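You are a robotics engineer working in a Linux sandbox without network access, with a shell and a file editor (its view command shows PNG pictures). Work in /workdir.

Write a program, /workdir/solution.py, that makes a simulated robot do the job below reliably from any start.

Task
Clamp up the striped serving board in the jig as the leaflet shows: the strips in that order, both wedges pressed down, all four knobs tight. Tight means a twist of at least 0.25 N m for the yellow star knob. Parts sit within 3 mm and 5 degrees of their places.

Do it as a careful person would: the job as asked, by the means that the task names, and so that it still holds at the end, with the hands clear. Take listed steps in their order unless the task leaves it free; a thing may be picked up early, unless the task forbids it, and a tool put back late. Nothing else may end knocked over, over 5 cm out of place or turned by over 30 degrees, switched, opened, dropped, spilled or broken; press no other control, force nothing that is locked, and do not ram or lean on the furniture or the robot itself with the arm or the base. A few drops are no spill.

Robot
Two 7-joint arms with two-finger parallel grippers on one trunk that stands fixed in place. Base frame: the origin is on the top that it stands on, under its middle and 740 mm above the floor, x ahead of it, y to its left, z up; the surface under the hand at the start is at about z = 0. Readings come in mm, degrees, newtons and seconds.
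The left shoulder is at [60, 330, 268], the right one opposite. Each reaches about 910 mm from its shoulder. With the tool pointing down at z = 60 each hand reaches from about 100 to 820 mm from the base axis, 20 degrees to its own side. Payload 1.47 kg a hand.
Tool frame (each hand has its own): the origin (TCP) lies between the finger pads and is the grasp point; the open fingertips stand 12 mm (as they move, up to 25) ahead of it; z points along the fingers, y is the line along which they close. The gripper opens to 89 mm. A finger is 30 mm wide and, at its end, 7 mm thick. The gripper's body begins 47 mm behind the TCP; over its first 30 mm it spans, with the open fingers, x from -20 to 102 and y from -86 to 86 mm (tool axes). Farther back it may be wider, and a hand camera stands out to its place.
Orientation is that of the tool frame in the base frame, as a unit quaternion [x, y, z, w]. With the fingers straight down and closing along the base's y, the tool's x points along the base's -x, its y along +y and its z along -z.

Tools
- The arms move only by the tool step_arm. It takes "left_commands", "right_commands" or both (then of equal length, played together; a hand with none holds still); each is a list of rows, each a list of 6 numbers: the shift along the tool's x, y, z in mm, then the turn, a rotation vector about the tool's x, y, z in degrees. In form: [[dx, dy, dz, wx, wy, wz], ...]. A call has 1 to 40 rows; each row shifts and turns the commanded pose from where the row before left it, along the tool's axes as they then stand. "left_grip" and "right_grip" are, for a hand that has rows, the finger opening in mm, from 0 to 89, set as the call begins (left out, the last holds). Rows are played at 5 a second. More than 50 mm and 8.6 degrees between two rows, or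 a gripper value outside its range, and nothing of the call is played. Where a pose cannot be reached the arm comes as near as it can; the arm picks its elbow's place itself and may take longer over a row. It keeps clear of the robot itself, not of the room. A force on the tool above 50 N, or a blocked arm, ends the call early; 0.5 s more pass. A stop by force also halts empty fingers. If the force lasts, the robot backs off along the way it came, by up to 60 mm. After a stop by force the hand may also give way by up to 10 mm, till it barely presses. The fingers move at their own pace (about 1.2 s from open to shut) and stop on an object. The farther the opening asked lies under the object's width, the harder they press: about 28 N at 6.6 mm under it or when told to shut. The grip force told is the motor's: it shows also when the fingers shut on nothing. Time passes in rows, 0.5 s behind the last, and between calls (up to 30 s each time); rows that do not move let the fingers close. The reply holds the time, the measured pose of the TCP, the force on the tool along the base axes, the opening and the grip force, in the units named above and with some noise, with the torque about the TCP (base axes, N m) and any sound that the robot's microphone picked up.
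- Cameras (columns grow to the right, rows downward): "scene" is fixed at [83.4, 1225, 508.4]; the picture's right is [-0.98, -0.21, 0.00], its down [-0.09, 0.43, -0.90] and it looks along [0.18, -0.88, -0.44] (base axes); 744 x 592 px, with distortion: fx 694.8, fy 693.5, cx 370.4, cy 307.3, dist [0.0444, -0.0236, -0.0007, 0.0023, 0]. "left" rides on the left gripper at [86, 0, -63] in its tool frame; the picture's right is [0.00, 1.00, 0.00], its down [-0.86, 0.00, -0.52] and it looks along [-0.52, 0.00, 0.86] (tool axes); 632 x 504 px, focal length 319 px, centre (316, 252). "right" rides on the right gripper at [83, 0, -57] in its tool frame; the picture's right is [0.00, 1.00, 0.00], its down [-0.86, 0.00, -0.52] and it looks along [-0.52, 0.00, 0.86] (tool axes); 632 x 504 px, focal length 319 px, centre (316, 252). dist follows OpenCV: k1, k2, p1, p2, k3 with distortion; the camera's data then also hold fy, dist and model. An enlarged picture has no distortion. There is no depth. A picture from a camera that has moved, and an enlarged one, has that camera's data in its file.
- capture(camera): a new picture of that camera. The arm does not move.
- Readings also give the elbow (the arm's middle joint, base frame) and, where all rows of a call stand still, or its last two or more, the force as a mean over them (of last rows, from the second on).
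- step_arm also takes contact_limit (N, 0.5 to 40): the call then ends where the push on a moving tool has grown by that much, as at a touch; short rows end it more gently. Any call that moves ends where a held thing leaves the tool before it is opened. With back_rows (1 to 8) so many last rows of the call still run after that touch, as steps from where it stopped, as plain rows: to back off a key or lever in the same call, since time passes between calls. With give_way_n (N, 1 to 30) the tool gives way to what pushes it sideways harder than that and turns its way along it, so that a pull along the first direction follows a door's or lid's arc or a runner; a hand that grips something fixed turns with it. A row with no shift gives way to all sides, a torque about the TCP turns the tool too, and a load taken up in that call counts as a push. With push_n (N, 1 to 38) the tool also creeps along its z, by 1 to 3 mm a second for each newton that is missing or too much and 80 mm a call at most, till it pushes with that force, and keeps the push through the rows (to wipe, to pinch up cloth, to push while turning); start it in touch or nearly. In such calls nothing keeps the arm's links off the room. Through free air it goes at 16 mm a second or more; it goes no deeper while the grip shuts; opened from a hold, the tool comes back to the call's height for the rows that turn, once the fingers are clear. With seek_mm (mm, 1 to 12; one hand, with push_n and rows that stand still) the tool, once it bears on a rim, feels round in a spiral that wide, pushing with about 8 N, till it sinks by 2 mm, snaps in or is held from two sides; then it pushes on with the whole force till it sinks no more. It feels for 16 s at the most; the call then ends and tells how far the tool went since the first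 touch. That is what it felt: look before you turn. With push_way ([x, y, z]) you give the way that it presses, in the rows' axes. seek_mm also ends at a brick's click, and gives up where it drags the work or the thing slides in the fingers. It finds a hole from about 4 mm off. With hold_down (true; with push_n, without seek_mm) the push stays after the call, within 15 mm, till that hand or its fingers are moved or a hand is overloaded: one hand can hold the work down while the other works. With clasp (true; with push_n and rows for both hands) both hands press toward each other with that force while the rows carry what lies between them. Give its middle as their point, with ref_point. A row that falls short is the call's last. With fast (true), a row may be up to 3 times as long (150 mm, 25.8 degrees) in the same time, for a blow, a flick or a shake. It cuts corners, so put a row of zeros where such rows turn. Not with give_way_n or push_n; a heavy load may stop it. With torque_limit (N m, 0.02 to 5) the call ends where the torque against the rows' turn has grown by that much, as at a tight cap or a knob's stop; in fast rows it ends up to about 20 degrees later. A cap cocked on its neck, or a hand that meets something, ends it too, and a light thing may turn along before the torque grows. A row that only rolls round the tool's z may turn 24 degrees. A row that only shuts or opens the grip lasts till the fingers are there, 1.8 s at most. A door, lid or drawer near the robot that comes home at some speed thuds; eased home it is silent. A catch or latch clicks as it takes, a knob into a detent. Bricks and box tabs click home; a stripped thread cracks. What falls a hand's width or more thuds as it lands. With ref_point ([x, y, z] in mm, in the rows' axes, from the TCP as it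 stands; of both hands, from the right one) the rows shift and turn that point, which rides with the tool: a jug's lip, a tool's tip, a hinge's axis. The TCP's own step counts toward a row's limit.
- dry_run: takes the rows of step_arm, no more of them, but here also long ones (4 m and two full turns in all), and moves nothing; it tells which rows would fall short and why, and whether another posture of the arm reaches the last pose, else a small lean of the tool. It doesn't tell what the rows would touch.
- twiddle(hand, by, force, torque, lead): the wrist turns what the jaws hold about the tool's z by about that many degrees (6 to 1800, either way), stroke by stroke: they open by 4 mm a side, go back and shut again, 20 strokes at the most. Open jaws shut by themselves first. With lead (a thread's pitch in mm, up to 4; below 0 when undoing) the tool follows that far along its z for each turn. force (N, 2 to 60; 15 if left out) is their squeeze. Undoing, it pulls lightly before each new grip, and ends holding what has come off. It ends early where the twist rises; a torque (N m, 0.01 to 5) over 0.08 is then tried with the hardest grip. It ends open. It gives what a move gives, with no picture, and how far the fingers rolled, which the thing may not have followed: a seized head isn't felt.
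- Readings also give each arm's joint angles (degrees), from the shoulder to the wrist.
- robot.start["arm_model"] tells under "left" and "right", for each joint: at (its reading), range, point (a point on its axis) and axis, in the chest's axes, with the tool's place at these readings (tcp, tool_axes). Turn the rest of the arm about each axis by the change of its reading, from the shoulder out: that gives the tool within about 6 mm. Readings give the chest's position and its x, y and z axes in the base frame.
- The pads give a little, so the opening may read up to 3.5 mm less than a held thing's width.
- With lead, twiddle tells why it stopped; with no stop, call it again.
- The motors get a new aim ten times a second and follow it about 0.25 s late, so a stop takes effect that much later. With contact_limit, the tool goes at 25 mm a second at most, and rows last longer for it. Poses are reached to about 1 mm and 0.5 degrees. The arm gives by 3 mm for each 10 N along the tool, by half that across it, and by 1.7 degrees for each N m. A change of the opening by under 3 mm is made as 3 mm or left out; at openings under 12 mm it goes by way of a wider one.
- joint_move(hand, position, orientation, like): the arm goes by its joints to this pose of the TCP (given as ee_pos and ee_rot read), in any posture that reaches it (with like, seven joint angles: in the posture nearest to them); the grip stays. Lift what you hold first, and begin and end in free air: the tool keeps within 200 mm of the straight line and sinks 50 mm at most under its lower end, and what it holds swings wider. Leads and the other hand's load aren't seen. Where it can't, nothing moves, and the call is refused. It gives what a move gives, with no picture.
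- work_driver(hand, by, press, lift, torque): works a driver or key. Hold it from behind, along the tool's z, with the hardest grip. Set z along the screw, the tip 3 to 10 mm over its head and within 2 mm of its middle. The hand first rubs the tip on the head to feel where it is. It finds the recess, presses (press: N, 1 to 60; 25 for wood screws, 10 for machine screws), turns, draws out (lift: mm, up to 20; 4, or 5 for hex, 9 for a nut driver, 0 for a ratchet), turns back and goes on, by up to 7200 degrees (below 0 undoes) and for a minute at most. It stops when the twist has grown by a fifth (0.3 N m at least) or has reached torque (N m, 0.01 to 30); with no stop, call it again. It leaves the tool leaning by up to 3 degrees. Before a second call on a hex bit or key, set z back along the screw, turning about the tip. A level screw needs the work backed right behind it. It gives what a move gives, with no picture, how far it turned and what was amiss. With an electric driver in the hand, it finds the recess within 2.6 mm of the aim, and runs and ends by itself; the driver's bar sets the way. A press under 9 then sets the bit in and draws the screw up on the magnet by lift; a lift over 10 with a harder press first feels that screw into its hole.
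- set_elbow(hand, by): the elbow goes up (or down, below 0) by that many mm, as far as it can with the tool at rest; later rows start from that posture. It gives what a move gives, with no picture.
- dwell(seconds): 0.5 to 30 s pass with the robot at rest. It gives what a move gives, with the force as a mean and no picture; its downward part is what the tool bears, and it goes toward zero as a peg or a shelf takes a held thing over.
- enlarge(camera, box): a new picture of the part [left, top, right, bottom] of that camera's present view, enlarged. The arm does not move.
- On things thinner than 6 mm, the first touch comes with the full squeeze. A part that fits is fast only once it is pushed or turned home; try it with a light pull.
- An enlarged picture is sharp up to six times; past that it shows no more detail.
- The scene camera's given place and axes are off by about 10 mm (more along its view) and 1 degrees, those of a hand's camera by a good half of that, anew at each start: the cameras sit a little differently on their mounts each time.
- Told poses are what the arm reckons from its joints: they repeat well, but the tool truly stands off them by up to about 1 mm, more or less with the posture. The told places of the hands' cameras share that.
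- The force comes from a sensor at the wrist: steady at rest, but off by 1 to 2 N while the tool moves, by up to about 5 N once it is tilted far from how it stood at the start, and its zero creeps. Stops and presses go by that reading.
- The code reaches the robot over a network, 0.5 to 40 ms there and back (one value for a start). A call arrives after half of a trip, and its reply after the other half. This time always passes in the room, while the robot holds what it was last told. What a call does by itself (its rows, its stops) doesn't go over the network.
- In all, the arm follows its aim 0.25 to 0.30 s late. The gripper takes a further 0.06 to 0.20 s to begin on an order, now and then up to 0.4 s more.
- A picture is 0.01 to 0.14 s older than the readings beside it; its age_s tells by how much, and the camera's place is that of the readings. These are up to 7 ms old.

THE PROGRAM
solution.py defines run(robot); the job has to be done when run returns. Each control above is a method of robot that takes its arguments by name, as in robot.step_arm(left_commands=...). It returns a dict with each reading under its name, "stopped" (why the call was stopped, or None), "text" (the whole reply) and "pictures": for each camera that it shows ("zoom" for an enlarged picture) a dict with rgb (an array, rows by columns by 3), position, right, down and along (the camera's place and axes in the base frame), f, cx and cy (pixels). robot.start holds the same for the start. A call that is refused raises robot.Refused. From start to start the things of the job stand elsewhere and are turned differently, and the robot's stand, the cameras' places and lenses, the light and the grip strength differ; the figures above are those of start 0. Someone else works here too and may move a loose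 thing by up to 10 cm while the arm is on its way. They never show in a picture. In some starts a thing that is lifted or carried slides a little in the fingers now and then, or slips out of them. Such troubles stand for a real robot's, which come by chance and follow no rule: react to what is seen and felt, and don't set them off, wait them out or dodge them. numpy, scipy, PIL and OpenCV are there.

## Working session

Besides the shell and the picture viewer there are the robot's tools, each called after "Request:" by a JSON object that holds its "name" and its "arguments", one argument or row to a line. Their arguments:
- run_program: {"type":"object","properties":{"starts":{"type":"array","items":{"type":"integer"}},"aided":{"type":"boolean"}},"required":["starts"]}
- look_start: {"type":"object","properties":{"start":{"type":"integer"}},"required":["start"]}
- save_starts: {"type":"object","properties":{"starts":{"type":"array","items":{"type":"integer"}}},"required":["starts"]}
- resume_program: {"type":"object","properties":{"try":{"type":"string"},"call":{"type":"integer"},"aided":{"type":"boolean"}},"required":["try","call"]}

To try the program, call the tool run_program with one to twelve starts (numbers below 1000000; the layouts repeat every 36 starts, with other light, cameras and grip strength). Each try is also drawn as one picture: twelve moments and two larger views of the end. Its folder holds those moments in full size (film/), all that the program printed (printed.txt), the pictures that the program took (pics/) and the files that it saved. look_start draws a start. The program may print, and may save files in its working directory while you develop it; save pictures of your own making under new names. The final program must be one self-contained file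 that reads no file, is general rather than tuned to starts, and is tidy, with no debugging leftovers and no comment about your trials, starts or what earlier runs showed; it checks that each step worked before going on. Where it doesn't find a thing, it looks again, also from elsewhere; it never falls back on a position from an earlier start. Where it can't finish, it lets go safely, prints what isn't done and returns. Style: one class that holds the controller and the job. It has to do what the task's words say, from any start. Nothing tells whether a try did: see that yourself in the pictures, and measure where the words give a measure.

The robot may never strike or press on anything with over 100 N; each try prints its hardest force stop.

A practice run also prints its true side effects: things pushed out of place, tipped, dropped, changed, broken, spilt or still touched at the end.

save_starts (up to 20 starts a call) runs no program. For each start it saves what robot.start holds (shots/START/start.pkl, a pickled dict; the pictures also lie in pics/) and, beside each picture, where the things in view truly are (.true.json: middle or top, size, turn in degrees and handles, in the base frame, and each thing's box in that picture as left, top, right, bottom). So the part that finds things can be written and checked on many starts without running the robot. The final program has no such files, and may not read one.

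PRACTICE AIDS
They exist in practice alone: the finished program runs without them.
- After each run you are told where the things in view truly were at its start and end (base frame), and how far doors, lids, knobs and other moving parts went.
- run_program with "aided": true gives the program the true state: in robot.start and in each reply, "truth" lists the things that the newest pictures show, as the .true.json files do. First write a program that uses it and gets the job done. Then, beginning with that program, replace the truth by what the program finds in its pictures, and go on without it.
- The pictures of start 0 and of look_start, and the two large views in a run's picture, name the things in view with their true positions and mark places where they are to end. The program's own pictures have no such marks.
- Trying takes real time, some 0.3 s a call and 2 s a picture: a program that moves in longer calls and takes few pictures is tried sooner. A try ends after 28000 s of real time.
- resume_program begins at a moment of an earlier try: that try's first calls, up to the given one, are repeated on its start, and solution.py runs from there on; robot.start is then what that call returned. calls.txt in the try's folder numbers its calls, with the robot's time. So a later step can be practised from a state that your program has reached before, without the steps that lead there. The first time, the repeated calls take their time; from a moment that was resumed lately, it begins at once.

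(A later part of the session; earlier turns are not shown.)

```bash
cd /workdir && grep -n "====\|##\|  plan\|EXC" runs/037_start27/log.txt | sed -n '/Starting a knob/,$p' | head -50 | cut -c1-220
```

```text
671:==== Starting a knob ((-96, -108),) call 484
672:   plan ('knob', array([125.6,  83.1,  11. ]), 'right', 2.4, 'direct', array([ -0. ,   0. ,  18.3, 171.2,  55.6,   0. ]))
686:   plan ('knob', array([126. ,  82.9,  11.2]), 'right', 1.8, 'direct', array([  0. ,   0. ,  18.3, 171.2, -55.6,  -0. ]))
710:==== Running a knob down ((-96, -108), 1400) call 514
757:==== Starting a knob ((-96, 108),) call 560
758:   plan ('knob', array([213.4, 368.4,  11. ]), 'left', inf, 'direct', array([  0. ,   0. ,  18.3, 180. ,   0. ,   0. ]))
765:   plan ('knob', array([151.2, 401.9,  11. ]), 'left', inf, 'direct', array([  0. ,   0. ,  18.3, 180. ,   0. ,   0. ]))
770:   plan ('knob', array([ 55.6, 208.6,  11. ]), 'left', inf, 'direct', array([  0. ,   0. ,  18.3, 180. ,   0. ,   0. ]))
779:   plan ('knob', array([ 57.1, 209.9,  11.3]), 'right', 4.8, array([280. ,  20.9,  11. ]), array([  1.5,   4.8,  21.6, 137.7, 100.1, -18.1]))
798:   plan ('knob', array([280. ,  20.9,  11. ]), 'right', 0.0, 'direct', array([   0. ,   -0. ,   18.3,   55.6, -171.2,   -0. ]))
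806:   plan ('knob', array([280.3,  20.9,  11.2]), 'right', 0.0, 'direct', array([ -0. ,  -0. ,  18.3,   0. , 180. ,   0. ]))
828:==== Running a knob down ((-96, 108),) call 611
865:==== Running a knob down ((-96, -108),) call 647
894:==== Starting a knob ((96, -108),) call 673
895:   plan ('knob', array([213.4, 368.3,  11.1]), 'left', 26.3, array([340.,  22.,  11.]), array([  7.8,   5.7,  19.7, 157.4,  51.2, -42.2]))
922:   plan ('knob', array([340.,  22.,  11.]), 'left', inf, 'direct', array([  0. ,   0. ,  18.3, 180. ,   0. ,   0. ]))
930:   plan ('knob', array([340.8,  21.3,  11.4]), 'right', 23.0, array([400.,  -8.,  11.]), array([  0. ,   0. ,  18.3, 180. ,   0. ,   0. ]))
959:   plan ('knob', array([400.,  -8.,  11.]), 'left', inf, 'direct', array([  0. ,   0. ,  18.3, 180. ,   0. ,   0. ]))
966:   plan ('knob', array([399.5,  -8.4,  11.2]), 'left', 23.0, array([400.,  -8.,  11.]), array([ -0. ,   0. ,  18.3, 145.6, 105.8,   0. ]))
994:   plan ('knob', array([400.,  -8.,  11.]), 'left', inf, 'direct', array([  0. ,   0. ,  18.3, 180. ,   0. ,   0. ]))
1001:   plan ('knob', array([400.5,  -8.4,  11.2]), 'right', 23.0, array([400.,  -8.,  11.]), array([ -0. ,  -0. ,  18.3,   0. , 180. ,   0. ]))
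1028:   plan ('knob', array([400.,  -8.,  11.]), 'left', inf, 'direct', array([  0. ,   0. ,  18.3, 180. ,   0. ,   0. ]))
1035:   plan ('knob', array([400. ,  -7.2,  11.1]), 'right', 23.0, array([400.,  -8.,  11.]), array([  0. ,   0. ,  18.3, 171.2, -55.6,  -0. ]))
1054:   plan ('knob', array([400.,  -8.,  11.]), 'left', inf, 'direct', array([  0. ,   0. ,  18.3, 180. ,   0. ,   0. ]))
1061:   plan ('knob', array([400.6,  -7.5,  11. ]), 'right', 23.0, array([400.,  -8.,  11.]), array([ -0. ,   0. ,  18.3, 145.6, 105.8,   0. ]))
1079:   plan ('knob', array([400.,  -8.,  11.]), 'left', inf, 'direct', array([  0. ,   0. ,  18.3, 180. ,   0. ,   0. ]))
1086:   plan ('knob', array([400.2,  -7.4,  11. ]), 'left', 23.0, array([400.,  -8.,  11.]), array([ -0. ,   0. ,  18.3, 145.6, 105.8,   0. ]))
1113:   plan ('knob', array([400.,  -8.,  11.]), 'left', inf, 'direct', array([  0. ,   0. ,  18.3, 180. ,   0. ,   0. ]))
1120:   plan ('knob', array([400.2,  -8.5,  11.2]), 'right', 23.0, array([400.,  -8.,  11.]), array([ -0. ,  -0. ,  18.3, 105.8, 145.6,   0. ]))
1148:   plan ('knob', array([400.,  -8.,  11.]), 'left', inf, 'direct', array([  0. ,   0. ,  18.3, 180. ,   0. ,   0. ]))
1155:## Starting a knob: the knob couldn't be brought to the jig.
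1160:   plan ('knob', array([399.8,  -7.4,  11. ]), 'left', 23.0, array([400.,  -8.,  11.]), array([  0. ,   0. ,  18.3, 180. ,   0. ,   0. ]))
1186:   plan ('knob', array([400.,  -8.,  11.]), 'left', inf, 'direct', array([  0. ,   0. ,  18.3, 180. ,   0. ,   0. ]))
1193:   plan ('knob', array([399.6,  -8.6,  11.3]), 'right', 23.0, array([400.,  -8.,  11.]), array([ -0. ,  -0. ,  18.3,   0. , 180. ,   0. ]))
1219:   plan ('knob', array([400.,  -8.,  11.]), 'left', inf, 'direct', array([  0. ,   0. ,  18.3, 180. ,   0. ,   0. ]))
1226:   plan ('knob', array([400.1,  -7.6,  11.1]), 'left', 23.0, array([400.,  -8.,  11.]), array([ -0. ,   0. ,  18.3, 145.6, 105.8,   0. ]))
1254:   plan ('knob', array([400.,  -8.,  11.]), 'left', inf, 'direct', array([  0. ,   0. ,  18.3, 180. ,   0. ,   0. ]))
1261:   plan ('knob', array([400.9, -10. ,  11.3]), 'right', 23.0, array([400.,  -8.,  11.]), array([  0. ,   0. ,  18.3, 171.2, -55.6,  -0. ]))
1288:   plan ('knob', array([400.,  -8.,  11.]), 'left', inf, 'direct', array([  0. ,   0. ,  18.3, 180. ,   0. ,   0. ]))
1295:   plan ('knob', array([399.9,  -7.6,  11.2]), 'left', 23.0, array([400.,  -8.,  11.]), array([   0. ,   -0. ,   18.3,   55.6, -171.2,   -0. ]))
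1321:   plan ('knob', array([400.,  -8.,  11.]), 'left', inf, 'direct', array([  0. ,   0. ,  18.3, 180. ,   0. ,   0. ]))
1328:   plan ('knob', array([400.9,  -8.2,  11.2]), 'right', 23.0, array([400.,  -8.,  11.]), array([ -0. ,  -0. ,  18.3, 105.8, 145.6,   0. ]))
1355:   plan ('knob', array([400.,  -8.,  11.]), 'left', inf, 'direct', array([  0. ,   0. ,  18.3, 180. ,   0. ,   0. ]))
1362:   plan ('knob', array([399.8,  -8.6,  11.2]), 'left', 23.0, array([400.,  -8.,  11.]), array([ -0. ,  -0. ,  18.3,  55.6, 171.2,   0. ]))
1388:   plan ('knob', array([400.,  -8.,  11.]), 'left', inf, 'direct', array([  0. ,   0. ,  18.3, 180. ,   0. ,   0. ]))
1395:   plan ('knob', array([400.2,  -8.1,  11.2]), 'right', 23.0, array([400.,  -8.,  11.]), array([  0. ,   0. ,  18.3, 171.2, -55.6,  -0. ]))
1422:   plan ('knob', array([400.,  -8.,  11.]), 'left', inf, 'direct', array([  0. ,   0. ,  18.3, 180. ,   0. ,   0. ]))
1429:## Starting a knob: the knob couldn't be brought to the jig.
1435:   plan ('knob', array([400.2,  -6.8,  11.3]), 'right', 23.0, array([400.,  -8.,  11.]), array([  0. ,   0. ,  18.3, 171.2, -55.6,  -0. ]))
1453:   plan ('knob', array([400.,  -8.,  11.]), 'left', inf, 'direct', array([  0. ,   0. ,  18.3, 180. ,   0. ,   0. ]))
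```

```bash
cd /workdir; for s in 15 22 23 26 27 28 29 30; do tail -1 runs/037_start$s/log.txt; done; grep -n "force" runs/037_start22/log.txt | grep -v "'force'" | cut -c1-330; echo; grep -n "====\|##\|  plan\|EXC" runs/037_start26/log.txt | sed -n '/Starting a knob/,$p' | head -60 | cut -c1-200;  grep -n "force" runs/037_start26/log.txt | grep -v "'force'" | cut -c1-330
```

```text
END 2893.882688999176
END 2379.054938316345
END 2627.4151697158813
END 2999.361482858658
END 14206.545735836029
END 1958.13192653656
END 2039.9149250984192
END 2127.824430704117
111:96 174/149 r step feel<lower<insert<lay_strip 6 {'contact_limit': 5} p [450.3, 51.5, 61.1] F [-0.1, -0.1, 0.3] T0.08,0.00,0.01 o 23.9 q [ 43  27   0 109   0  43 -45] stopped in row 5 (right hand): the force on the tool changed by as much as was asked; the commanded pose now l 
120:103 188/157 r step feel<lay_strip 15 {'contact_limit': 7} p [442.8, 51.0, 55.8] F [-0.9, 0.2, 0.7] T-0.03,0.00,0.01 o 0.0 q [ 43  26   2 111  -1  42 -44] stopped in row 15 (right hand): the force on the tool changed by as much as was asked; the commanded pose now  
158:127 225/187 r step feel<lower<insert<lay_strip 7 {'contact_limit': 5} p [431.6, 50.7, 58.7] F [0.0, -0.3, 0.9] T0.12,0.06,0.04 o 14.0 q [ 43  24   2 113  -2  41 -42] stopped in row 7 (right hand): the force on the tool changed by as much as was asked; the commanded pose now l 
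167:134 238/194 r step feel<lay_strip 14 {'contact_limit': 7} p [428.8, 50.7, 55.6] F [-0.8, 0.0, 0.6] T-0.01,0.03,0.00 o 0.0 q [ 44  25   1 113  -1  41 -43] stopped in row 14 (right hand): the force on the tool changed by as much as was asked; the commanded pose now  
206:159 273/221 r step feel<lower<insert<lay_strip 7 {'contact_limit': 5} p [414.7, 50.6, 60.0] F [-0.2, 0.3, 0.9] T0.12,0.03,0.07 o 17.9 q [ 46  23   1 116   0  40 -42] stopped in row 7 (right hand): the force on the tool changed by as much as was asked; the commanded pose now l 
263:200 336/263 l step feel<lower<insert<lay_strip 7 {'contact_limit': 5} p [392.7, 43.3, 58.2] F [-0.5, -0.8, -0.3] T0.01,-0.04,0.00 o 28.1 q [ 43  17   1 124 -14  50 -34] stopped in row 7 (left hand): the force on the tool changed by as much as was asked; the commanded pose now li 
272:207 350/271 l step feel<lay_strip 14 {'contact_limit': 7} p [382.7, 49.9, 55.0] F [-1.0, -0.2, 0.9] T0.06,0.05,0.01 o 0.0 q [ 38   9   2 137  -1  33 -48] stopped in row 14 (left hand): the force on the tool changed by as much as was asked; the commanded pose now l 
311:232 387/299 l step feel<lower<insert<lay_strip 6 {'contact_limit': 5} p [369.5, 50.0, 59.2] F [-0.1, 0.3, 0.9] T0.11,0.07,0.05 o 17.9 q [ 41   7   0 139   0  33 132] stopped in row 6 (left hand): the force on the tool changed by as much as was asked; the commanded pose now li 
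320:239 401/308 l step feel<lay_strip 15 {'contact_limit': 7} p [364.8, 49.9, 55.4] F [-1.6, -0.1, 1.1] T0.09,-0.03,0.02 o 0.0 q [ 41   7   1 140   0  32 132] stopped in row 15 (left hand): the force on the tool changed by as much as was asked; the commanded pose now l 
359:264 438/337 l step feel<lower<insert<lay_strip 6 {'contact_limit': 5} p [352.8, 49.5, 59.7] F [-0.2, -0.7, 0.0] T0.09,-0.03,0.01 o 14.0 q [ 40   5   3 142   0  31 133] stopped in row 5 (left hand): the force on the tool changed by as much as was asked; the commanded pose now li 
368:271 451/347 l step feel<lay_strip 14 {'contact_limit': 7} p [350.6, 49.7, 55.1] F [-1.2, -0.3, 0.5] T0.04,0.03,0.02 o 0.0 q [ 38   6   4 142   0  31 133] stopped in row 14 (left hand): the force on the tool changed by as much as was asked; the commanded pose now l 
407:296 488/375 l step feel<lower<insert<lay_strip 7 {'contact_limit': 5} p [333.7, 49.8, 58.8] F [-0.3, -0.3, 1.6] T-0.09,0.05,-0.06 o 23.9 q [ 44   3   1 144   0  31 135] stopped in row 7 (left hand): the force on the tool changed by as much as was asked; the commanded pose now li 
416:303 499/382 l step feel<lay_strip 14 {'contact_limit': 7} p [315.8, 49.2, 70.3] F [0.3, -0.3, 0.3] T0.04,0.06,0.00 o 0.0 q [ 44   0   3 146   0  33 137] stopped in row 4 (left hand): the force on the tool changed by as much as was asked; the commanded pose now li 
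419:305 504/386 l step feel<lay_strip 14 {'contact_limit': 7} p [334.0, 50.8, 70.8] F [-1.2, -0.2, 0.4] T0.05,0.09,0.02 o 0.0 q [ 42   1   2 144   0  34 134] stopped in row 14 (left hand): the force on the tool changed by as much as was asked; the commanded pose now l 
462:336 555/425 r step feel<lower<insert<lay_pressure_bar 7 {'contact_limit': 5} p [324.0, 51.2, 82.3] F [0.1, -0.1, 0.1] T0.08,-0.03,-0.02 o 14.0 q [ 52  11   2 129   0  39 -34] stopped in row 7 (right hand): the force on the tool changed by as much as was asked; the commanded pose now l 
506:367 613/472 r step feel<put_down<fetch<set_wedge 14 {'contact_limit': 5} p [184.9, 71.2, 33.7] F [-0.1, 0.3, 0.3] T-0.01,-0.01,0.01 o 23.9 q [ 69  15   2 132   1  39  10] stopped in row 11 (right hand): the force on the tool changed by as much as was asked; the commanded pose now  
549:401 672/515 l step feel<lower<insert<set_wedge 16 {'contact_limit': 5} p [328.7, 99.3, 98.3] F [5.5, -0.7, -0.9] T0.01,0.07,-0.04 o 23.9 q [ 26  21   0 116  19  84  18] stopped in row 15 (left hand): the force on the tool changed by as much as was asked; the commanded pose now l 
576:420 702/537 l step feel<put_down<fetch<set_wedge 14 {'contact_limit': 5} p [190.0, 32.2, 31.0] F [0.0, -0.3, 0.4] T0.10,-0.02,0.01 o 23.9 q [ 69   1  -2 153  -4  32 -18] stopped in row 14 (left hand): the force on the tool changed by as much as was asked; the commanded pose now l 
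608:443 744/569 l step feel<lower<insert<set_wedge 15 {'contact_limit': 5} p [327.5, -0.2, 95.2] F [3.0, -1.0, -0.4] T-0.01,0.27,0.12 o 23.9 q [ 36  29   0 104  25  85  26] stopped in row 15 (left hand): the force on the tool changed by as much as was asked; the commanded pose now l 
620:451 757/579 l step feel<press_wedge 16 {'contact_limit': 6} p [309.0, 99.4, 112.1] F [-0.3, -0.1, 0.9] T0.06,0.00,0.03 o 0.0 q [ 41 -14   1 152   0  41  42] stopped in row 16 (left hand): the force on the tool changed by as much as was asked; the commanded pose now l 
628:457 768/592 l step feel<press_wedge 16 {'contact_limit': 6} p [308.2, -0.4, 112.1] F [-0.2, -0.1, 0.9] T0.06,0.00,0.03 o 0.0 q [ 49   0   3 138   0  42  52] stopped in row 15 (left hand): the force on the tool changed by as much as was asked; the commanded pose now l 
673:490 826/640 r step feel<lower<insert<lay_oak_bar 15 {'contact_limit': 5} p [341.5, 146.8, 81.5] F [-0.1, -0.1, 0.6] T0.01,-0.01,-0.02 o 28.1 q [  58   26    1  107    0   46 -120] stopped in row 15 (right hand): the force on the tool changed by as much as was asked; the commanded pose now  
708:512 860/670 r step feel<lower<insert<lay_oak_bar 9 {'contact_limit': 5} p [432.9, -44.6, 106.9] F [-0.5, 0.1, 0.2] T-0.03,-0.13,-0.01 o 28.1 q [ 34   9   2 126  -1  43  38] stopped in row 9 (right hand): the force on the tool changed by as much as was asked; the commanded pose now l 
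714:517 866/678 r step feel<lower<insert<lay_oak_bar 7 {'contact_limit': 5} p [435.4, -45.0, 107.4] F [-0.6, -0.1, 1.4] T-0.04,0.20,0.06 o 28.1 q [ 34  10   2 126   0  44  37] stopped in row 7 (right hand): the force on the tool changed by as much as was asked; the commanded pose now l 
720:522 872/686 r step feel<lower<insert<lay_oak_bar 7 {'contact_limit': 5} p [430.6, -45.2, 106.9] F [0.1, -0.3, 0.3] T-0.02,-0.13,-0.04 o 28.1 q [ 34   9   3 127   0  43  37] stopped in row 7 (right hand): the force on the tool changed by as much as was asked; the commanded pose now l 
726:527 878/693 r step feel<lower<insert<lay_oak_bar 7 {'contact_limit': 5} p [433.8, -47.4, 106.7] F [-0.9, 0.2, -0.3] T-0.01,-0.08,-0.01 o 28.1 q [ 34   9   3 126  -1  43  37] stopped in row 6 (right hand): the force on the tool changed by as much as was asked; the commanded pose now l 
732:532 883/701 r step feel<lower<insert<lay_oak_bar 7 {'contact_limit': 5} p [432.1, -42.3, 107.2] F [-0.3, 0.0, 0.7] T-0.01,0.07,0.03 o 28.1 q [ 34   9   3 126  -1  44  38] stopped in row 7 (right hand): the force on the tool changed by as much as was asked; the commanded pose now l 
738:537 889/709 r step feel<lower<insert<lay_oak_bar 7 {'contact_limit': 5} p [434.3, -43.0, 107.3] F [-0.3, 0.1, 0.2] T0.00,-0.17,0.00 o 28.1 q [ 34   9   3 126   0  43  37] stopped in row 7 (right hand): the force on the tool changed by as much as was asked; the commanded pose now l 
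747:544 899/721 r step feel<lower<insert<lay_oak_bar 15 {'contact_limit': 5} p [431.7, -46.4, 81.2] F [-0.3, 0.0, 0.9] T-0.01,-0.02,-0.02 o 28.1 q [ 34  12   3 128  -1  39  38] stopped in row 15 (right hand): the force on the tool changed by as much as was asked; the commanded pose now  
781:567 951/778 r step feel<start_knob 13 {'contact_limit': 4} p [278.9, 146.8, 107.6] F [0.0, 0.0, 0.6] T0.13,0.05,-0.02 o 35.6 q [  60   18    5  114   -2   47 -148] stopped in row 9 (right hand): the force on the tool changed by as much as was asked; the commanded pose now l 
784:569 956/795 r step start_knob 8 {'contact_limit': 4} p [278.2, 147.3, 106.6] F [0.1, 1.0, 0.6] T-0.02,0.03,-0.04 o 35.6 q [ 91  21 -28 113  13  48 128] stopped in row 4 (right hand): the force on the tool changed by as much as was asked; the commanded pose now l 
847:622 1070/955 l step feel<start_knob 12 {'contact_limit': 4} p [495.1, 146.1, 103.3] F [0.0, 0.6, 0.8] T-0.02,0.03,0.04 o 35.6 q [ 26  10  -3 126   1  43 -31] stopped in row 10 (left hand): the force on the tool changed by as much as was asked; the commanded pose now l 
850:624 1072/964 l step start_knob 8 {'contact_limit': 4} p [496.6, 145.4, 102.8] F [0.6, 0.8, 0.9] T0.01,0.00,-0.02 o 35.6 q [  14   11    8  125   -2   43 -137] stopped in row 3 (left hand): the force on the tool changed by as much as was asked; the commanded pose now li 
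1019:778 1329/1346 r step feel<put_down<fetch<start_knob 14 {'contact_limit': 5} p [190.2, 55.3, 33.1] F [-0.3, 0.1, 0.7] T-0.03,-0.04,0.01 o 35.6 q [ 72  17   0 128  -5  48 -12] stopped in row 13 (right hand): the force on the tool changed by as much as was asked; the commanded pose now  
1047:798 1371/1393 r step feel<start_knob 13 {'contact_limit': 4} p [278.6, -47.8, 110.0] F [-0.3, 0.9, -0.3] T0.01,-0.03,0.01 o 35.9 q [  52  -10    0  149    0   40 -145] stopped in row 8 (right hand): the force on the tool passed its limit at 50 N (the readings are from after the 
1050:800 1376/1408 r step start_knob 8 {'contact_limit': 4} p [279.1, -48.2, 107.1] F [-0.1, -0.7, -0.3] T-0.02,-0.04,-0.03 o 35.6 q [ 20 -11  31 149   9  40 135] stopped in row 5 (right hand): the force on the tool changed by as much as was asked; the commanded pose now l 
1097:841 1462/1518 l step feel<put_down<fetch<start_knob 14 {'contact_limit': 5} p [181.7, 39.9, 29.2] F [-1.1, -0.2, 1.2] T0.01,-0.06,-0.01 o 35.6 q [ 77   9   2 144 -31  50 -26] stopped in row 13 (left hand): the force on the tool changed by as much as was asked; the commanded pose now l 
1128:864 1509/1563 l step feel<start_knob 12 {'contact_limit': 4} p [494.9, -48.7, 107.4] F [0.8, -0.6, 0.3] T-0.04,0.06,0.03 o 35.6 q [ 38  27   2 100  -1  52 -12] stopped in row 8 (left hand): the force on the tool changed by as much as was asked; the commanded pose now li 
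1131:866 1513/1574 l step start_knob 8 {'contact_limit': 4} p [494.6, -48.3, 107.2] F [-0.2, 0.1, 0.4] T0.02,0.00,-0.01 o 35.6 q [  16   30   29   99  -18   54 -145] stopped in row 6 (left hand): the force on the tool changed by as much as was asked; the commanded pose now li 
1238:968 1676/1821 r step feel<press_wedge 16 {'contact_limit': 6} p [308.6, 99.2, 112.5] F [-0.3, 0.1, 0.3] T-0.06,-0.04,0.01 o 0.0 q [ 57  13   3 120   0  46 -29] stopped in row 16 (right hand): the force on the tool changed by as much as was asked; the commanded pose now  
1247:975 1687/1835 r step feel<press_wedge 16 {'contact_limit': 6} p [308.0, -1.1, 112.4] F [-0.1, -0.1, 0.0] T-0.01,0.00,0.01 o 0.0 q [ 51   0   2 138   0  42 -36] stopped in row 16 (right hand): the force on the tool changed by as much as was asked; the commanded pose now  

704:==== Starting a knob ((-96, -108),) call 498
705:   plan ('knob', array([204.4, 200.2,  11.1]), 'right', 1.1, 'direct', array([ -0. ,  -0. ,  18.3,  55.6, 171.2,   0. ]))
713:   plan ('knob', array([203.6, 200.2,  11.3]), 'right', 1.1, 'direct', array([  0. ,   0. ,  18.3, 180. ,   0. ,   0. ]))
737:==== Running a knob down ((-96, -108), 1400) call 522
774:==== Starting a knob ((-96, 108),) call 558
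775:   plan ('knob', array([117.9,  23.5,  11. ]), 'left', 1.3, 'direct', array([  0. ,   0. ,  18.3, 180. ,   0. ,   0. ]))
789:   plan ('knob', array([118.1,  24.6,  11.4]), 'left', 0.7, 'direct', array([  0. ,   0. ,  18.3, 180. ,   0. ,   0. ]))
817:==== Running a knob down ((-96, 108),) call 591
854:==== Running a knob down ((-96, -108),) call 627
884:==== Starting a knob ((96, -108),) call 654
885:   plan ('knob', array([247. , 491.7,  11. ]), 'left', 4.6, 'direct', array([  -2.8,   -8.6,   18.3,  105.8, -145.6,   -0. ]))
898:   plan ('knob', array([247.4, 492. ,  11.4]), 'left', 4.0, 'direct', array([  7.3,  -5.3,  18.3, 171.2, -55.6,  -0. ]))
921:==== Running a knob down ((96, -108), 1400) call 682
948:==== Starting a knob ((96, 108),) call 706
949:   plan ('knob', array([208.4, 273.8,  11.1]), 'left', inf, 'direct', array([  0. ,   0. ,  18.3, 180. ,   0. ,   0. ]))
960:   plan ('knob', array([208.7, 272.6,  11.2]), 'right', 10.8, array([190. , 149.5,  11. ]), array([ -12.8,   -9.3,   18.8, -147.3,  -47.8,  -61. ]))
977:## Starting a knob: the fingers met something.
986:   plan ('knob', array([208.2, 273.2,  11.2]), 'left', inf, 'direct', array([  0. ,   0. ,  18.3, 180. ,   0. ,   0. ]))
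992:   plan ('knob', array([208.6, 272.6,  11.3]), 'left', 12.8, array([340. , -60.5,  11. ]), array([-12.8,   9.3,  18.8, 147.3, -47.8,  61. ]))
1009:## Starting a knob: the fingers met something.
1016:   plan ('knob', array([208.2, 272.4,  11.3]), 'left', inf, 'direct', array([  0. ,   0. ,  18.3, 180. ,   0. ,   0. ]))
1022:   plan ('knob', array([208.6, 272.9,  11.4]), 'right', 14.8, array([190. , 149.5,  11. ]), array([-12.8,   9.3,  18.8, 147.3, -47.8,  61. ]))
1038:## Starting a knob: the fingers met something.
1047:   plan ('knob', array([207.3, 272.5,  11.4]), 'left', inf, 'direct', array([  0. ,   0. ,  18.3, 180. ,   0. ,   0. ]))
1053:   plan ('knob', array([208.4, 272.7,  11.2]), 'left', 16.9, array([340. , -60.5,  11. ]), array([ -12.8,   -9.3,   18.8, -147.3,  -47.8,  -61. ]))
1071:## Starting a knob: the fingers met something.
1078:   plan ('knob', array([208.7, 272.4,  11.2]), 'left', inf, 'direct', array([  0. ,   0. ,  18.3, 180. ,   0. ,   0. ]))
1084:   plan ('knob', array([208.4, 272.5,  11.3]), 'right', 18.8, array([190. , 149.5,  11. ]), array([ -12.8,   -9.3,   18.8, -147.3,  -47.8,  -61. ]))
1101:## Starting a knob: the fingers met something.
1110:   plan ('knob', array([208.4, 272.1,  11.3]), 'left', inf, 'direct', array([  0. ,   0. ,  18.3, 180. ,   0. ,   0. ]))
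1118:   plan ('knob', array([208.8, 272.6,  11.5]), 'right', 21.1, array([190. , 149.5,  11. ]), array([ -7.8,  -5.7,  19.7, -46.7, 143.6,  12.5]))
1130:## Starting a knob: the fingers met something.
1138:   plan ('knob', array([207.6, 272.5,  11.5]), 'left', inf, 'direct', array([  0. ,   0. ,  18.3, 180. ,   0. ,   0. ]))
1144:   plan ('knob', array([208.5, 272.9,  11.2]), 'right', 12.6, array([190. , 149.5,  11. ]), array([-14.9,   4.9,  18.7, 158.3, -25.1,  65.6]))
1160:## Starting a knob: the robot is in its own way.
1165:## Starting a knob: there is no way there.
1176:   plan ('knob', array([399.2, -90.4,  11. ]), 'right', 0.0, 'direct', array([ -0. ,  -0. ,  18.3, 105.8, 145.6,   0. ]))
1182:   plan ('knob', array([399.5, -90.6,  11.4]), 'right', 0.0, 'direct', array([   0. ,   -0. ,   18.3,  105.8, -145.6,   -0. ]))
1204:==== Running a knob down ((96, 108),) call 908
1241:==== Running a knob down ((96, -108),) call 944
1271:==== Pressing a wedge again (-50,) call 971
1278:==== Pressing a wedge again (50,) call 976
1286:==== Tightening the knobs () call 982
1579:==== Standing back () call 1226
109:94 170/151 r step feel<lower<insert<lay_strip 7 {'contact_limit': 5} p [450.2, 150.0, 59.4] F [-0.3, -0.6, 0.7] T-0.14,0.02,-0.02 o 24.1 q [ 50  39   0  89   0  50 141] stopped in row 7 (right hand): the force on the tool changed by as much as was asked; the commanded pose now l 
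118:101 183/159 r step feel<lay_strip 14 {'contact_limit': 7} p [442.8, 150.5, 55.9] F [-0.7, -0.6, 0.3] T0.07,0.02,0.00 o 0.0 q [ 51  39   0  90   0  50 141] stopped in row 14 (right hand): the force on the tool changed by as much as was asked; the commanded pose now  
197:153 262/220 r step feel<lower<insert<lay_strip 6 {'contact_limit': 5} p [431.3, 150.1, 59.7] F [-0.1, -0.6, 0.7] T0.07,0.01,0.00 o 13.9 q [ 53  37  -1  93   1  49 141] stopped in row 6 (right hand): the force on the tool changed by as much as was asked; the commanded pose now l 
206:160 276/228 r step feel<lay_strip 15 {'contact_limit': 7} p [428.9, 150.2, 55.4] F [-0.9, -1.0, 0.7] T0.12,-0.04,0.01 o 0.0 q [ 54  37  -2  93   1  49 141] stopped in row 15 (right hand): the force on the tool changed by as much as was asked; the commanded pose now  
250:190 325/261 l step feel<lower<insert<lay_strip 6 {'contact_limit': 5} p [414.0, 150.3, 58.8] F [-0.2, -0.5, 0.6] T-0.07,0.05,-0.06 o 18.0 q [ 17   4   9 143  -1  31 118] stopped in row 6 (left hand): the force on the tool changed by as much as was asked; the commanded pose now li 
259:197 339/270 l step feel<lay_strip 15 {'contact_limit': 7} p [410.3, 150.2, 55.2] F [-0.9, -0.4, 0.6] T0.07,0.02,0.00 o 0.0 q [ 25   4   1 144   0  31 117] stopped in row 15 (left hand): the force on the tool changed by as much as was asked; the commanded pose now l 
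298:222 374/297 l step feel<lower<insert<lay_strip 6 {'contact_limit': 5} p [391.7, 149.8, 58.2] F [-0.3, -0.1, 0.5] T-0.12,0.02,-0.06 o 27.9 q [ 27   1   0 147   0  30 117] stopped in row 6 (left hand): the force on the tool changed by as much as was asked; the commanded pose now li 
307:229 389/307 l step feel<lay_strip 14 {'contact_limit': 7} p [382.3, 150.5, 54.7] F [-0.8, -0.3, 0.7] T0.03,0.07,0.00 o 0.0 q [ 26   0   2 149   0  30 118] stopped in row 14 (left hand): the force on the tool changed by as much as was asked; the commanded pose now l 
347:255 426/335 l step feel<lower<insert<lay_strip 6 {'contact_limit': 5} p [369.2, 150.8, 59.2] F [0.1, 0.0, 0.5] T-0.09,0.07,-0.05 o 18.0 q [ 26  -1   3 151   0  30 119] stopped in row 5 (left hand): the force on the tool changed by as much as was asked; the commanded pose now li 
356:262 440/345 l step feel<lay_strip 14 {'contact_limit': 7} p [364.2, 150.6, 54.9] F [-0.9, -0.4, 0.3] T0.05,0.05,0.00 o 0.0 q [ 28  -1   1 152   0  30 120] stopped in row 14 (left hand): the force on the tool changed by as much as was asked; the commanded pose now l 
394:286 474/371 l step feel<lower<insert<lay_strip 6 {'contact_limit': 5} p [353.1, 149.9, 57.7] F [0.1, -0.1, 0.7] T0.21,0.05,0.02 o 13.9 q [ 31  -4   0 154   0  29 -59] stopped in row 6 (left hand): the force on the tool changed by as much as was asked; the commanded pose now li 
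403:293 488/382 l step feel<lay_strip 14 {'contact_limit': 7} p [350.2, 151.4, 55.5] F [-0.8, -0.2, 0.7] T0.08,0.03,-0.01 o 0.0 q [ 30  -4   1 155   0  29 -58] stopped in row 14 (left hand): the force on the tool changed by as much as was asked; the commanded pose now l 
442:318 523/411 l step feel<lower<insert<lay_strip 7 {'contact_limit': 5} p [334.2, 149.2, 57.8] F [0.4, -0.5, -0.5] T0.07,0.05,-0.02 o 24.1 q [ 32  -6   0 157   0  30 -56] stopped in row 7 (left hand): the force on the tool changed by as much as was asked; the commanded pose now li 
451:325 537/423 l step feel<lay_strip 14 {'contact_limit': 7} p [333.3, 150.3, 70.2] F [-0.4, -0.6, 0.9] T0.15,0.08,-0.01 o 0.0 q [ 32  -9   1 157   0  32 -56] stopped in row 14 (left hand): the force on the tool changed by as much as was asked; the commanded pose now l 
486:348 570/448 l step feel<lower<insert<lay_pressure_bar 6 {'contact_limit': 5} p [324.2, 150.3, 79.9] F [-0.1, -0.6, 1.2] T0.32,0.03,0.03 o 13.9 q [ 33 -12   0 158   0  34 -55] stopped in row 6 (left hand): the force on the tool changed by as much as was asked; the commanded pose now li 
489:350 573/451 l step feel<lay_pressure_bar 6 {'contact_limit': 8} p [329.9, 150.6, 81.1] F [-1.4, -0.7, 0.0] T0.16,0.04,0.00 o 13.9 q [ 33 -11   0 156   0  35 -56] stopped in row 6 (left hand): the force on the tool changed by as much as was asked; the commanded pose now li 
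534:383 628/493 r step feel<lower<insert<set_wedge 15 {'contact_limit': 5} p [326.8, 200.1, 96.5] F [1.7, -0.9, 2.2] T0.05,-0.07,-0.09 o 24.1 q [47 59  5 54 29 97 46] stopped in row 15 (right hand): the force on the tool changed by as much as was asked; the commanded pose now  
567:406 666/522 r step feel<put_down<fetch<set_wedge 14 {'contact_limit': 5} p [345.0, -60.2, 32.9] F [-0.7, -0.8, 0.2] T0.12,-0.08,0.07 o 24.1 q [ 37   6   5 150 -71  17 -68] stopped in row 12 (right hand): the force on the tool changed by as much as was asked; the commanded pose now  
612:438 718/563 r step feel<press_wedge 16 {'contact_limit': 6} p [309.2, 200.3, 112.4] F [-0.3, -1.2, 1.6] T0.07,0.00,0.03 o 0.0 q [  62   29    2   97   -2   53 -113] stopped in row 16 (right hand): the force on the tool changed by as much as was asked; the commanded pose now  
620:444 729/576 r step feel<press_wedge 16 {'contact_limit': 6} p [308.7, 100.3, 112.5] F [0.0, -1.0, 1.5] T0.09,0.01,0.01 o 0.0 q [  60   14    0  119    0   47 -120] stopped in row 16 (right hand): the force on the tool changed by as much as was asked; the commanded pose now  
657:469 775/616 r step feel<lower<insert<lay_oak_bar 15 {'contact_limit': 5} p [341.4, 246.3, 81.4] F [0.1, -0.7, 1.2] T0.09,0.06,0.02 o 27.9 q [  61   42    3   80   -2   57 -114] stopped in row 14 (right hand): the force on the tool changed by as much as was asked; the commanded pose now  
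695:493 813/653 r step feel<lower<insert<lay_oak_bar 14 {'contact_limit': 5} p [341.8, 54.1, 81.3] F [-0.5, -1.6, 0.6] T0.17,-0.01,0.02 o 27.9 q [  49   13    4  126   -2   40 -124] stopped in row 14 (right hand): the force on the tool changed by as much as was asked; the commanded pose now  
732:519 874/716 r step feel<start_knob 12 {'contact_limit': 4} p [278.7, 246.4, 107.9] F [-0.3, -0.1, 1.2] T0.03,-0.01,0.04 o 35.7 q [ 67  35   2  88  -1  56 -37] stopped in row 8 (right hand): the force on the tool changed by as much as was asked; the commanded pose now l 
735:521 878/730 r step start_knob 8 {'contact_limit': 4} p [278.7, 246.6, 107.3] F [-0.2, -0.7, 0.6] T0.15,0.01,-0.01 o 35.7 q [ 89  38 -26  87  18  58 130] stopped in row 6 (right hand): the force on the tool changed by as much as was asked; the commanded pose now l 
812:588 1000/899 l step feel<start_knob 12 {'contact_limit': 4} p [494.4, 247.0, 107.9] F [0.6, -0.9, 1.2] T0.14,0.03,0.01 o 35.7 q [ 19   5  -8 132   1  42 154] stopped in row 8 (left hand): the force on the tool changed by as much as was asked; the commanded pose now li 
815:590 1004/919 l step start_knob 8 {'contact_limit': 4} p [494.5, 247.1, 107.2] F [0.2, 0.3, 0.6] T0.10,0.00,-0.05 o 35.7 q [   3    5    7  132   -1   42 -132] stopped in row 5 (left hand): the force on the tool changed by as much as was asked; the commanded pose now li 
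916:679 1172/1166 l step feel<start_knob 13 {'contact_limit': 4} p [275.0, 62.5, 107.4] F [-0.1, -1.1, 0.9] T0.11,-0.01,-0.03 o 35.7 q [ 44 -12   7 152   2  40 157] stopped in row 8 (left hand): the force on the tool changed by as much as was asked; the commanded pose now li 
919:681 1173/1169 l step start_knob 8 {'contact_limit': 4} p [275.0, 62.5, 107.4] F [-0.5, -0.7, 0.6] T0.10,-0.01,-0.04 o 35.7 q [ 44 -12   7 152   2  40 157] stopped in row 4 (left hand): the force on the tool changed by as much as was asked; the commanded pose now li 
1169:883 1665/1667 r step feel<put_down<put_aside<recover 14 {'contact_limit': 5} p [414.5, -96.8, 30.4] F [0.5, -1.3, 1.7] T0.07,-0.04,-0.04 o 37.7 q [  14   35    4  107   27   75 -153] stopped in row 13 (right hand): the force on the tool changed by as much as was asked; the commanded pose now  
1199:905 1709/1707 r step feel<start_knob 13 {'contact_limit': 4} p [494.6, 52.1, 109.7] F [-0.9, -1.2, 1.6] T-0.09,-0.13,0.05 o 36.0 q [  34   28    8   98   -5   54 -153] stopped in row 7 (right hand): the force on the tool passed its limit at 50 N (the readings are from after the 
1202:907 1714/1723 r step start_knob 8 {'contact_limit': 4} p [495.3, 51.6, 108.3] F [1.2, -1.3, 0.5] T0.12,0.05,0.00 o 35.7 q [ 70  33 -35  98  22  56 116] stopped in row 6 (right hand): the force on the tool changed by as much as was asked; the commanded pose now l 
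1274:974 1846/1904 l step feel<press_wedge 16 {'contact_limit': 6} p [308.6, 199.2, 112.0] F [0.0, -0.3, 0.3] T0.06,0.01,-0.01 o 0.0 q [ 27 -27   0 163   0  43  27] stopped in row 16 (left hand): the force on the tool changed by as much as was asked; the commanded pose now l 
1282:980 1856/1917 l step feel<press_wedge 16 {'contact_limit': 6} p [308.6, 99.0, 111.9] F [-0.3, -0.3, 1.0] T0.08,0.04,-0.01 o 0.0 q [ 41 -14   1 152   0  41  42] stopped in row 15 (left hand): the force on the tool changed by as much as was asked; the commanded pose now l 
```

```bash
cd /workdir && cat dev/off.py dev/t_plan.py dev/lg.sh; ls runs/037_start27/state*
```

```text
"""offline helpers: exec the source pieces, load saved views"""
import glob,pickle,sys,time,numpy as np
np.set_printoptions(suppress=True,precision=2,linewidth=170)
SRC=''.join(open(f).read() for f in sorted(glob.glob('/workdir/src/[a-z]_*.py')))
exec(compile(SRC,'solution_src','exec'),globals())
TK={'cherry strip':CHERRY,'narrow maple strip':NARROW,'walnut strip':WALNUT,'wide maple strip':WIDE,'oak clamping bar':OAK,'pressure bar':PRESSURE_BAR,'wedge':WEDGE,'yellow star knob':KNOB,'wedge stand':STAND}
def true_pose(t):
    k=TK[t['name']]; c=np.array(t['centre']); a=t['yaw']
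    if k is OAK: a+=90
    if k is PRESSURE_BAR: c=c-[0,0,10]
    T=shift(*c)@turn(z=a)@turn(x=t['tilt'] if k is WEDGE else 0)
    if k in (CHERRY,NARROW,WALNUT,WIDE) and T[2,3]==13: T[2,3]=12.5
    return T
def truth_of(V):
    th={}
    for v in V:
        for t in v['truth'] or []: th[(t['name'],tuple(t['centre']))]=t
    return list(th.values())
STARTS=(4,6,11,13,15,16,24,27,32,34)
def load(s): return pickle.load(open(f'/workdir/runs/008_start{s}/views.pkl','rb'))
def calibrated(s):
    """views with mounts fitted on all of a start's pictures"""
    C=pickle.load(open('/workdir/dev/mounts.pkl','rb')); V=load(s); out=[]; jig=None
    for h in HANDS:
        vs=[make_view(v['pic'],v['tool'],C[s,h],v['opening']) for v in V if v['hand']==h]
        jig,m,n=fit_screws(vs,C[s,h,'jig'],C[s,h],6)
        for w,v in zip(vs,[v for v in V if v['hand']==h]): w.tag=v['tag']; w.hand=h
        out+=vs
    return out,jig,truth_of(V)
import json
def layout(s):
    th={}
    for f in glob.glob(f'/workdir/shots/{s%36}/**/*.true.json',recursive=True):
        j=json.load(open(f)); j=j if isinstance(j,list) else j.get('things',j)
        for t in j: th[(t['name'],tuple(t['centre']))]=t
    return list(th.values())
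def draw(v,fits,scale=2,covers=[]):
    im=cv2.resize(v.rgb[...,::-1],None,fx=scale,fy=scale,interpolation=cv2.INTER_CUBIC)
    for k,T in fits:
        p,n,_=silhouette(k,T,v,box_planes(own_hand(v)+covers))
        for u in (project(v,p)+.5)*scale-.5: cv2.circle(im,tuple(int(round(x*16)) for x in u),16,(255,255,0),-1,cv2.LINE_AA,4)
    return im
"""offline: plan every layout from its true places"""
exec(open('/workdir/dev/off.py').read())
class Fake:
    Refused=ValueError
    def __init__(s,n): s.start=pickle.load(open(f'/workdir/shots/{n}/start.pkl','rb'))
def world(n):
    c=BoardClamper(Fake(n)); L=layout(n); j=[t for t in L if t['name']=='clamping jig'][0]
    c.jig=shift(*j['centre'][:2])@turn(z=j['yaw'])
    c.room=leaflet_boxes(shift(595,c.jig[1,3]))+carried(shift(y=c.jig[1,3]),BEYOND)
    c.loose=[Record(kind=TK[t['name']],frame=true_pose(t),distance=0) for t in L if t['name'] in TK]
    for h in HANDS:
        T=c.parking(h); c.state[h+'_ee_pos']=T[:3,3]; c.state[h+'_ee_rot']=Rotation.from_matrix(T[:3,:3]).as_quat(); c.state[h+'_joint angles']=inverse(c.arms[h],T)[0][0]
    return c
def goals():
    G=[];b=FENCE
    for k in STRIPS: b-=k.size[1]; g=shift(0,b+k.size[1]/2,40.5); G.append((k,shift(y=-18)@g,g))
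    g=shift(0,b-10,40); G.append((PRESSURE_BAR,shift(y=-6)@g,g))
    G+=[(WEDGE,shift(x,-79.5,62),shift(x,-78.5,58)) for x in GUIDES]
    G+=[(OAK,)+(shift(x,0,62)@turn(z=90),)*2 for x in(-96,96)]
    G+=[(KNOB,shift(*s,90),shift(*s,82)) for s in STUDS]
    return G
if __name__=='__main__':
  for n in list(map(int,sys.argv[1:])) or range(36):
    c=world(n); out=[]; t0=time.time()
    for k,g,end in goals():
        if not any(p.kind is k for p in c.loose): out.append('-')
        else:
            try:
                p=c.plan(k,g); c.hand=p.hand; c.forget(p.part)
                T=p.part.frame@k.grasps.frame[p.grasp]; tilt=np.degrees(np.arccos(-min(1,T[2,2]) if T[2,2]>-1 else 1))
                out.append('%s%s%.0f'%(p.hand[0],'' if hasattr(p,'twin') else 'RELAY' if hasattr(p,'spot') else 'ASIDE',p.cost)+('/%.0f'%tilt if tilt>1 else ''))
            except RuntimeError: out.append('FAIL%s%s'%(k.name,[p.frame[:2,3].tolist() for p in c.loose if p.kind is k]))
        c.placed.append(Record(kind=k,frame=c.jig@end))
    print(n,' '.join(out),'%.0fs'%(time.time()-t0),flush=True)
#!/bin/bash
# lg.sh run from to [all]
F='reach<travel\|LOOK'; [ -n "$4" ] && F='zzzz'
sed -n "$2,$3p" /workdir/runs/$1/log.txt | grep -v "$F" | sed 's/step //; s/stopped in row/SR/; s/the force on the tool changed by as much as was asked.*/TOUCH/; s/; the commanded pose is now the measured one//; s/  */ /g; s/, /,/g; s/_limit//; s/\(\.[0-9]\)[0-9]\{3,\}/\1/g' | cut -c1-${W:-230}
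runs/037_start27/state_0.pkl
runs/037_start27/state_130.pkl
runs/037_start27/state_163.pkl
runs/037_start27/state_199.pkl
runs/037_start27/state_229.pkl
runs/037_start27/state_2595.pkl
runs/037_start27/state_260.pkl
runs/037_start27/state_292.pkl
runs/037_start27/state_325.pkl
runs/037_start27/state_350.pkl
runs/037_start27/state_384.pkl
runs/037_start27/state_411.pkl
runs/037_start27/state_416.pkl
runs/037_start27/state_428.pkl
runs/037_start27/state_456.pkl
runs/037_start27/state_484.pkl
runs/037_start27/state_514.pkl
runs/037_start27/state_560.pkl
runs/037_start27/state_611.pkl
runs/037_start27/state_647.pkl
runs/037_start27/state_673.pkl
runs/037_start27/state_97.pkl
```

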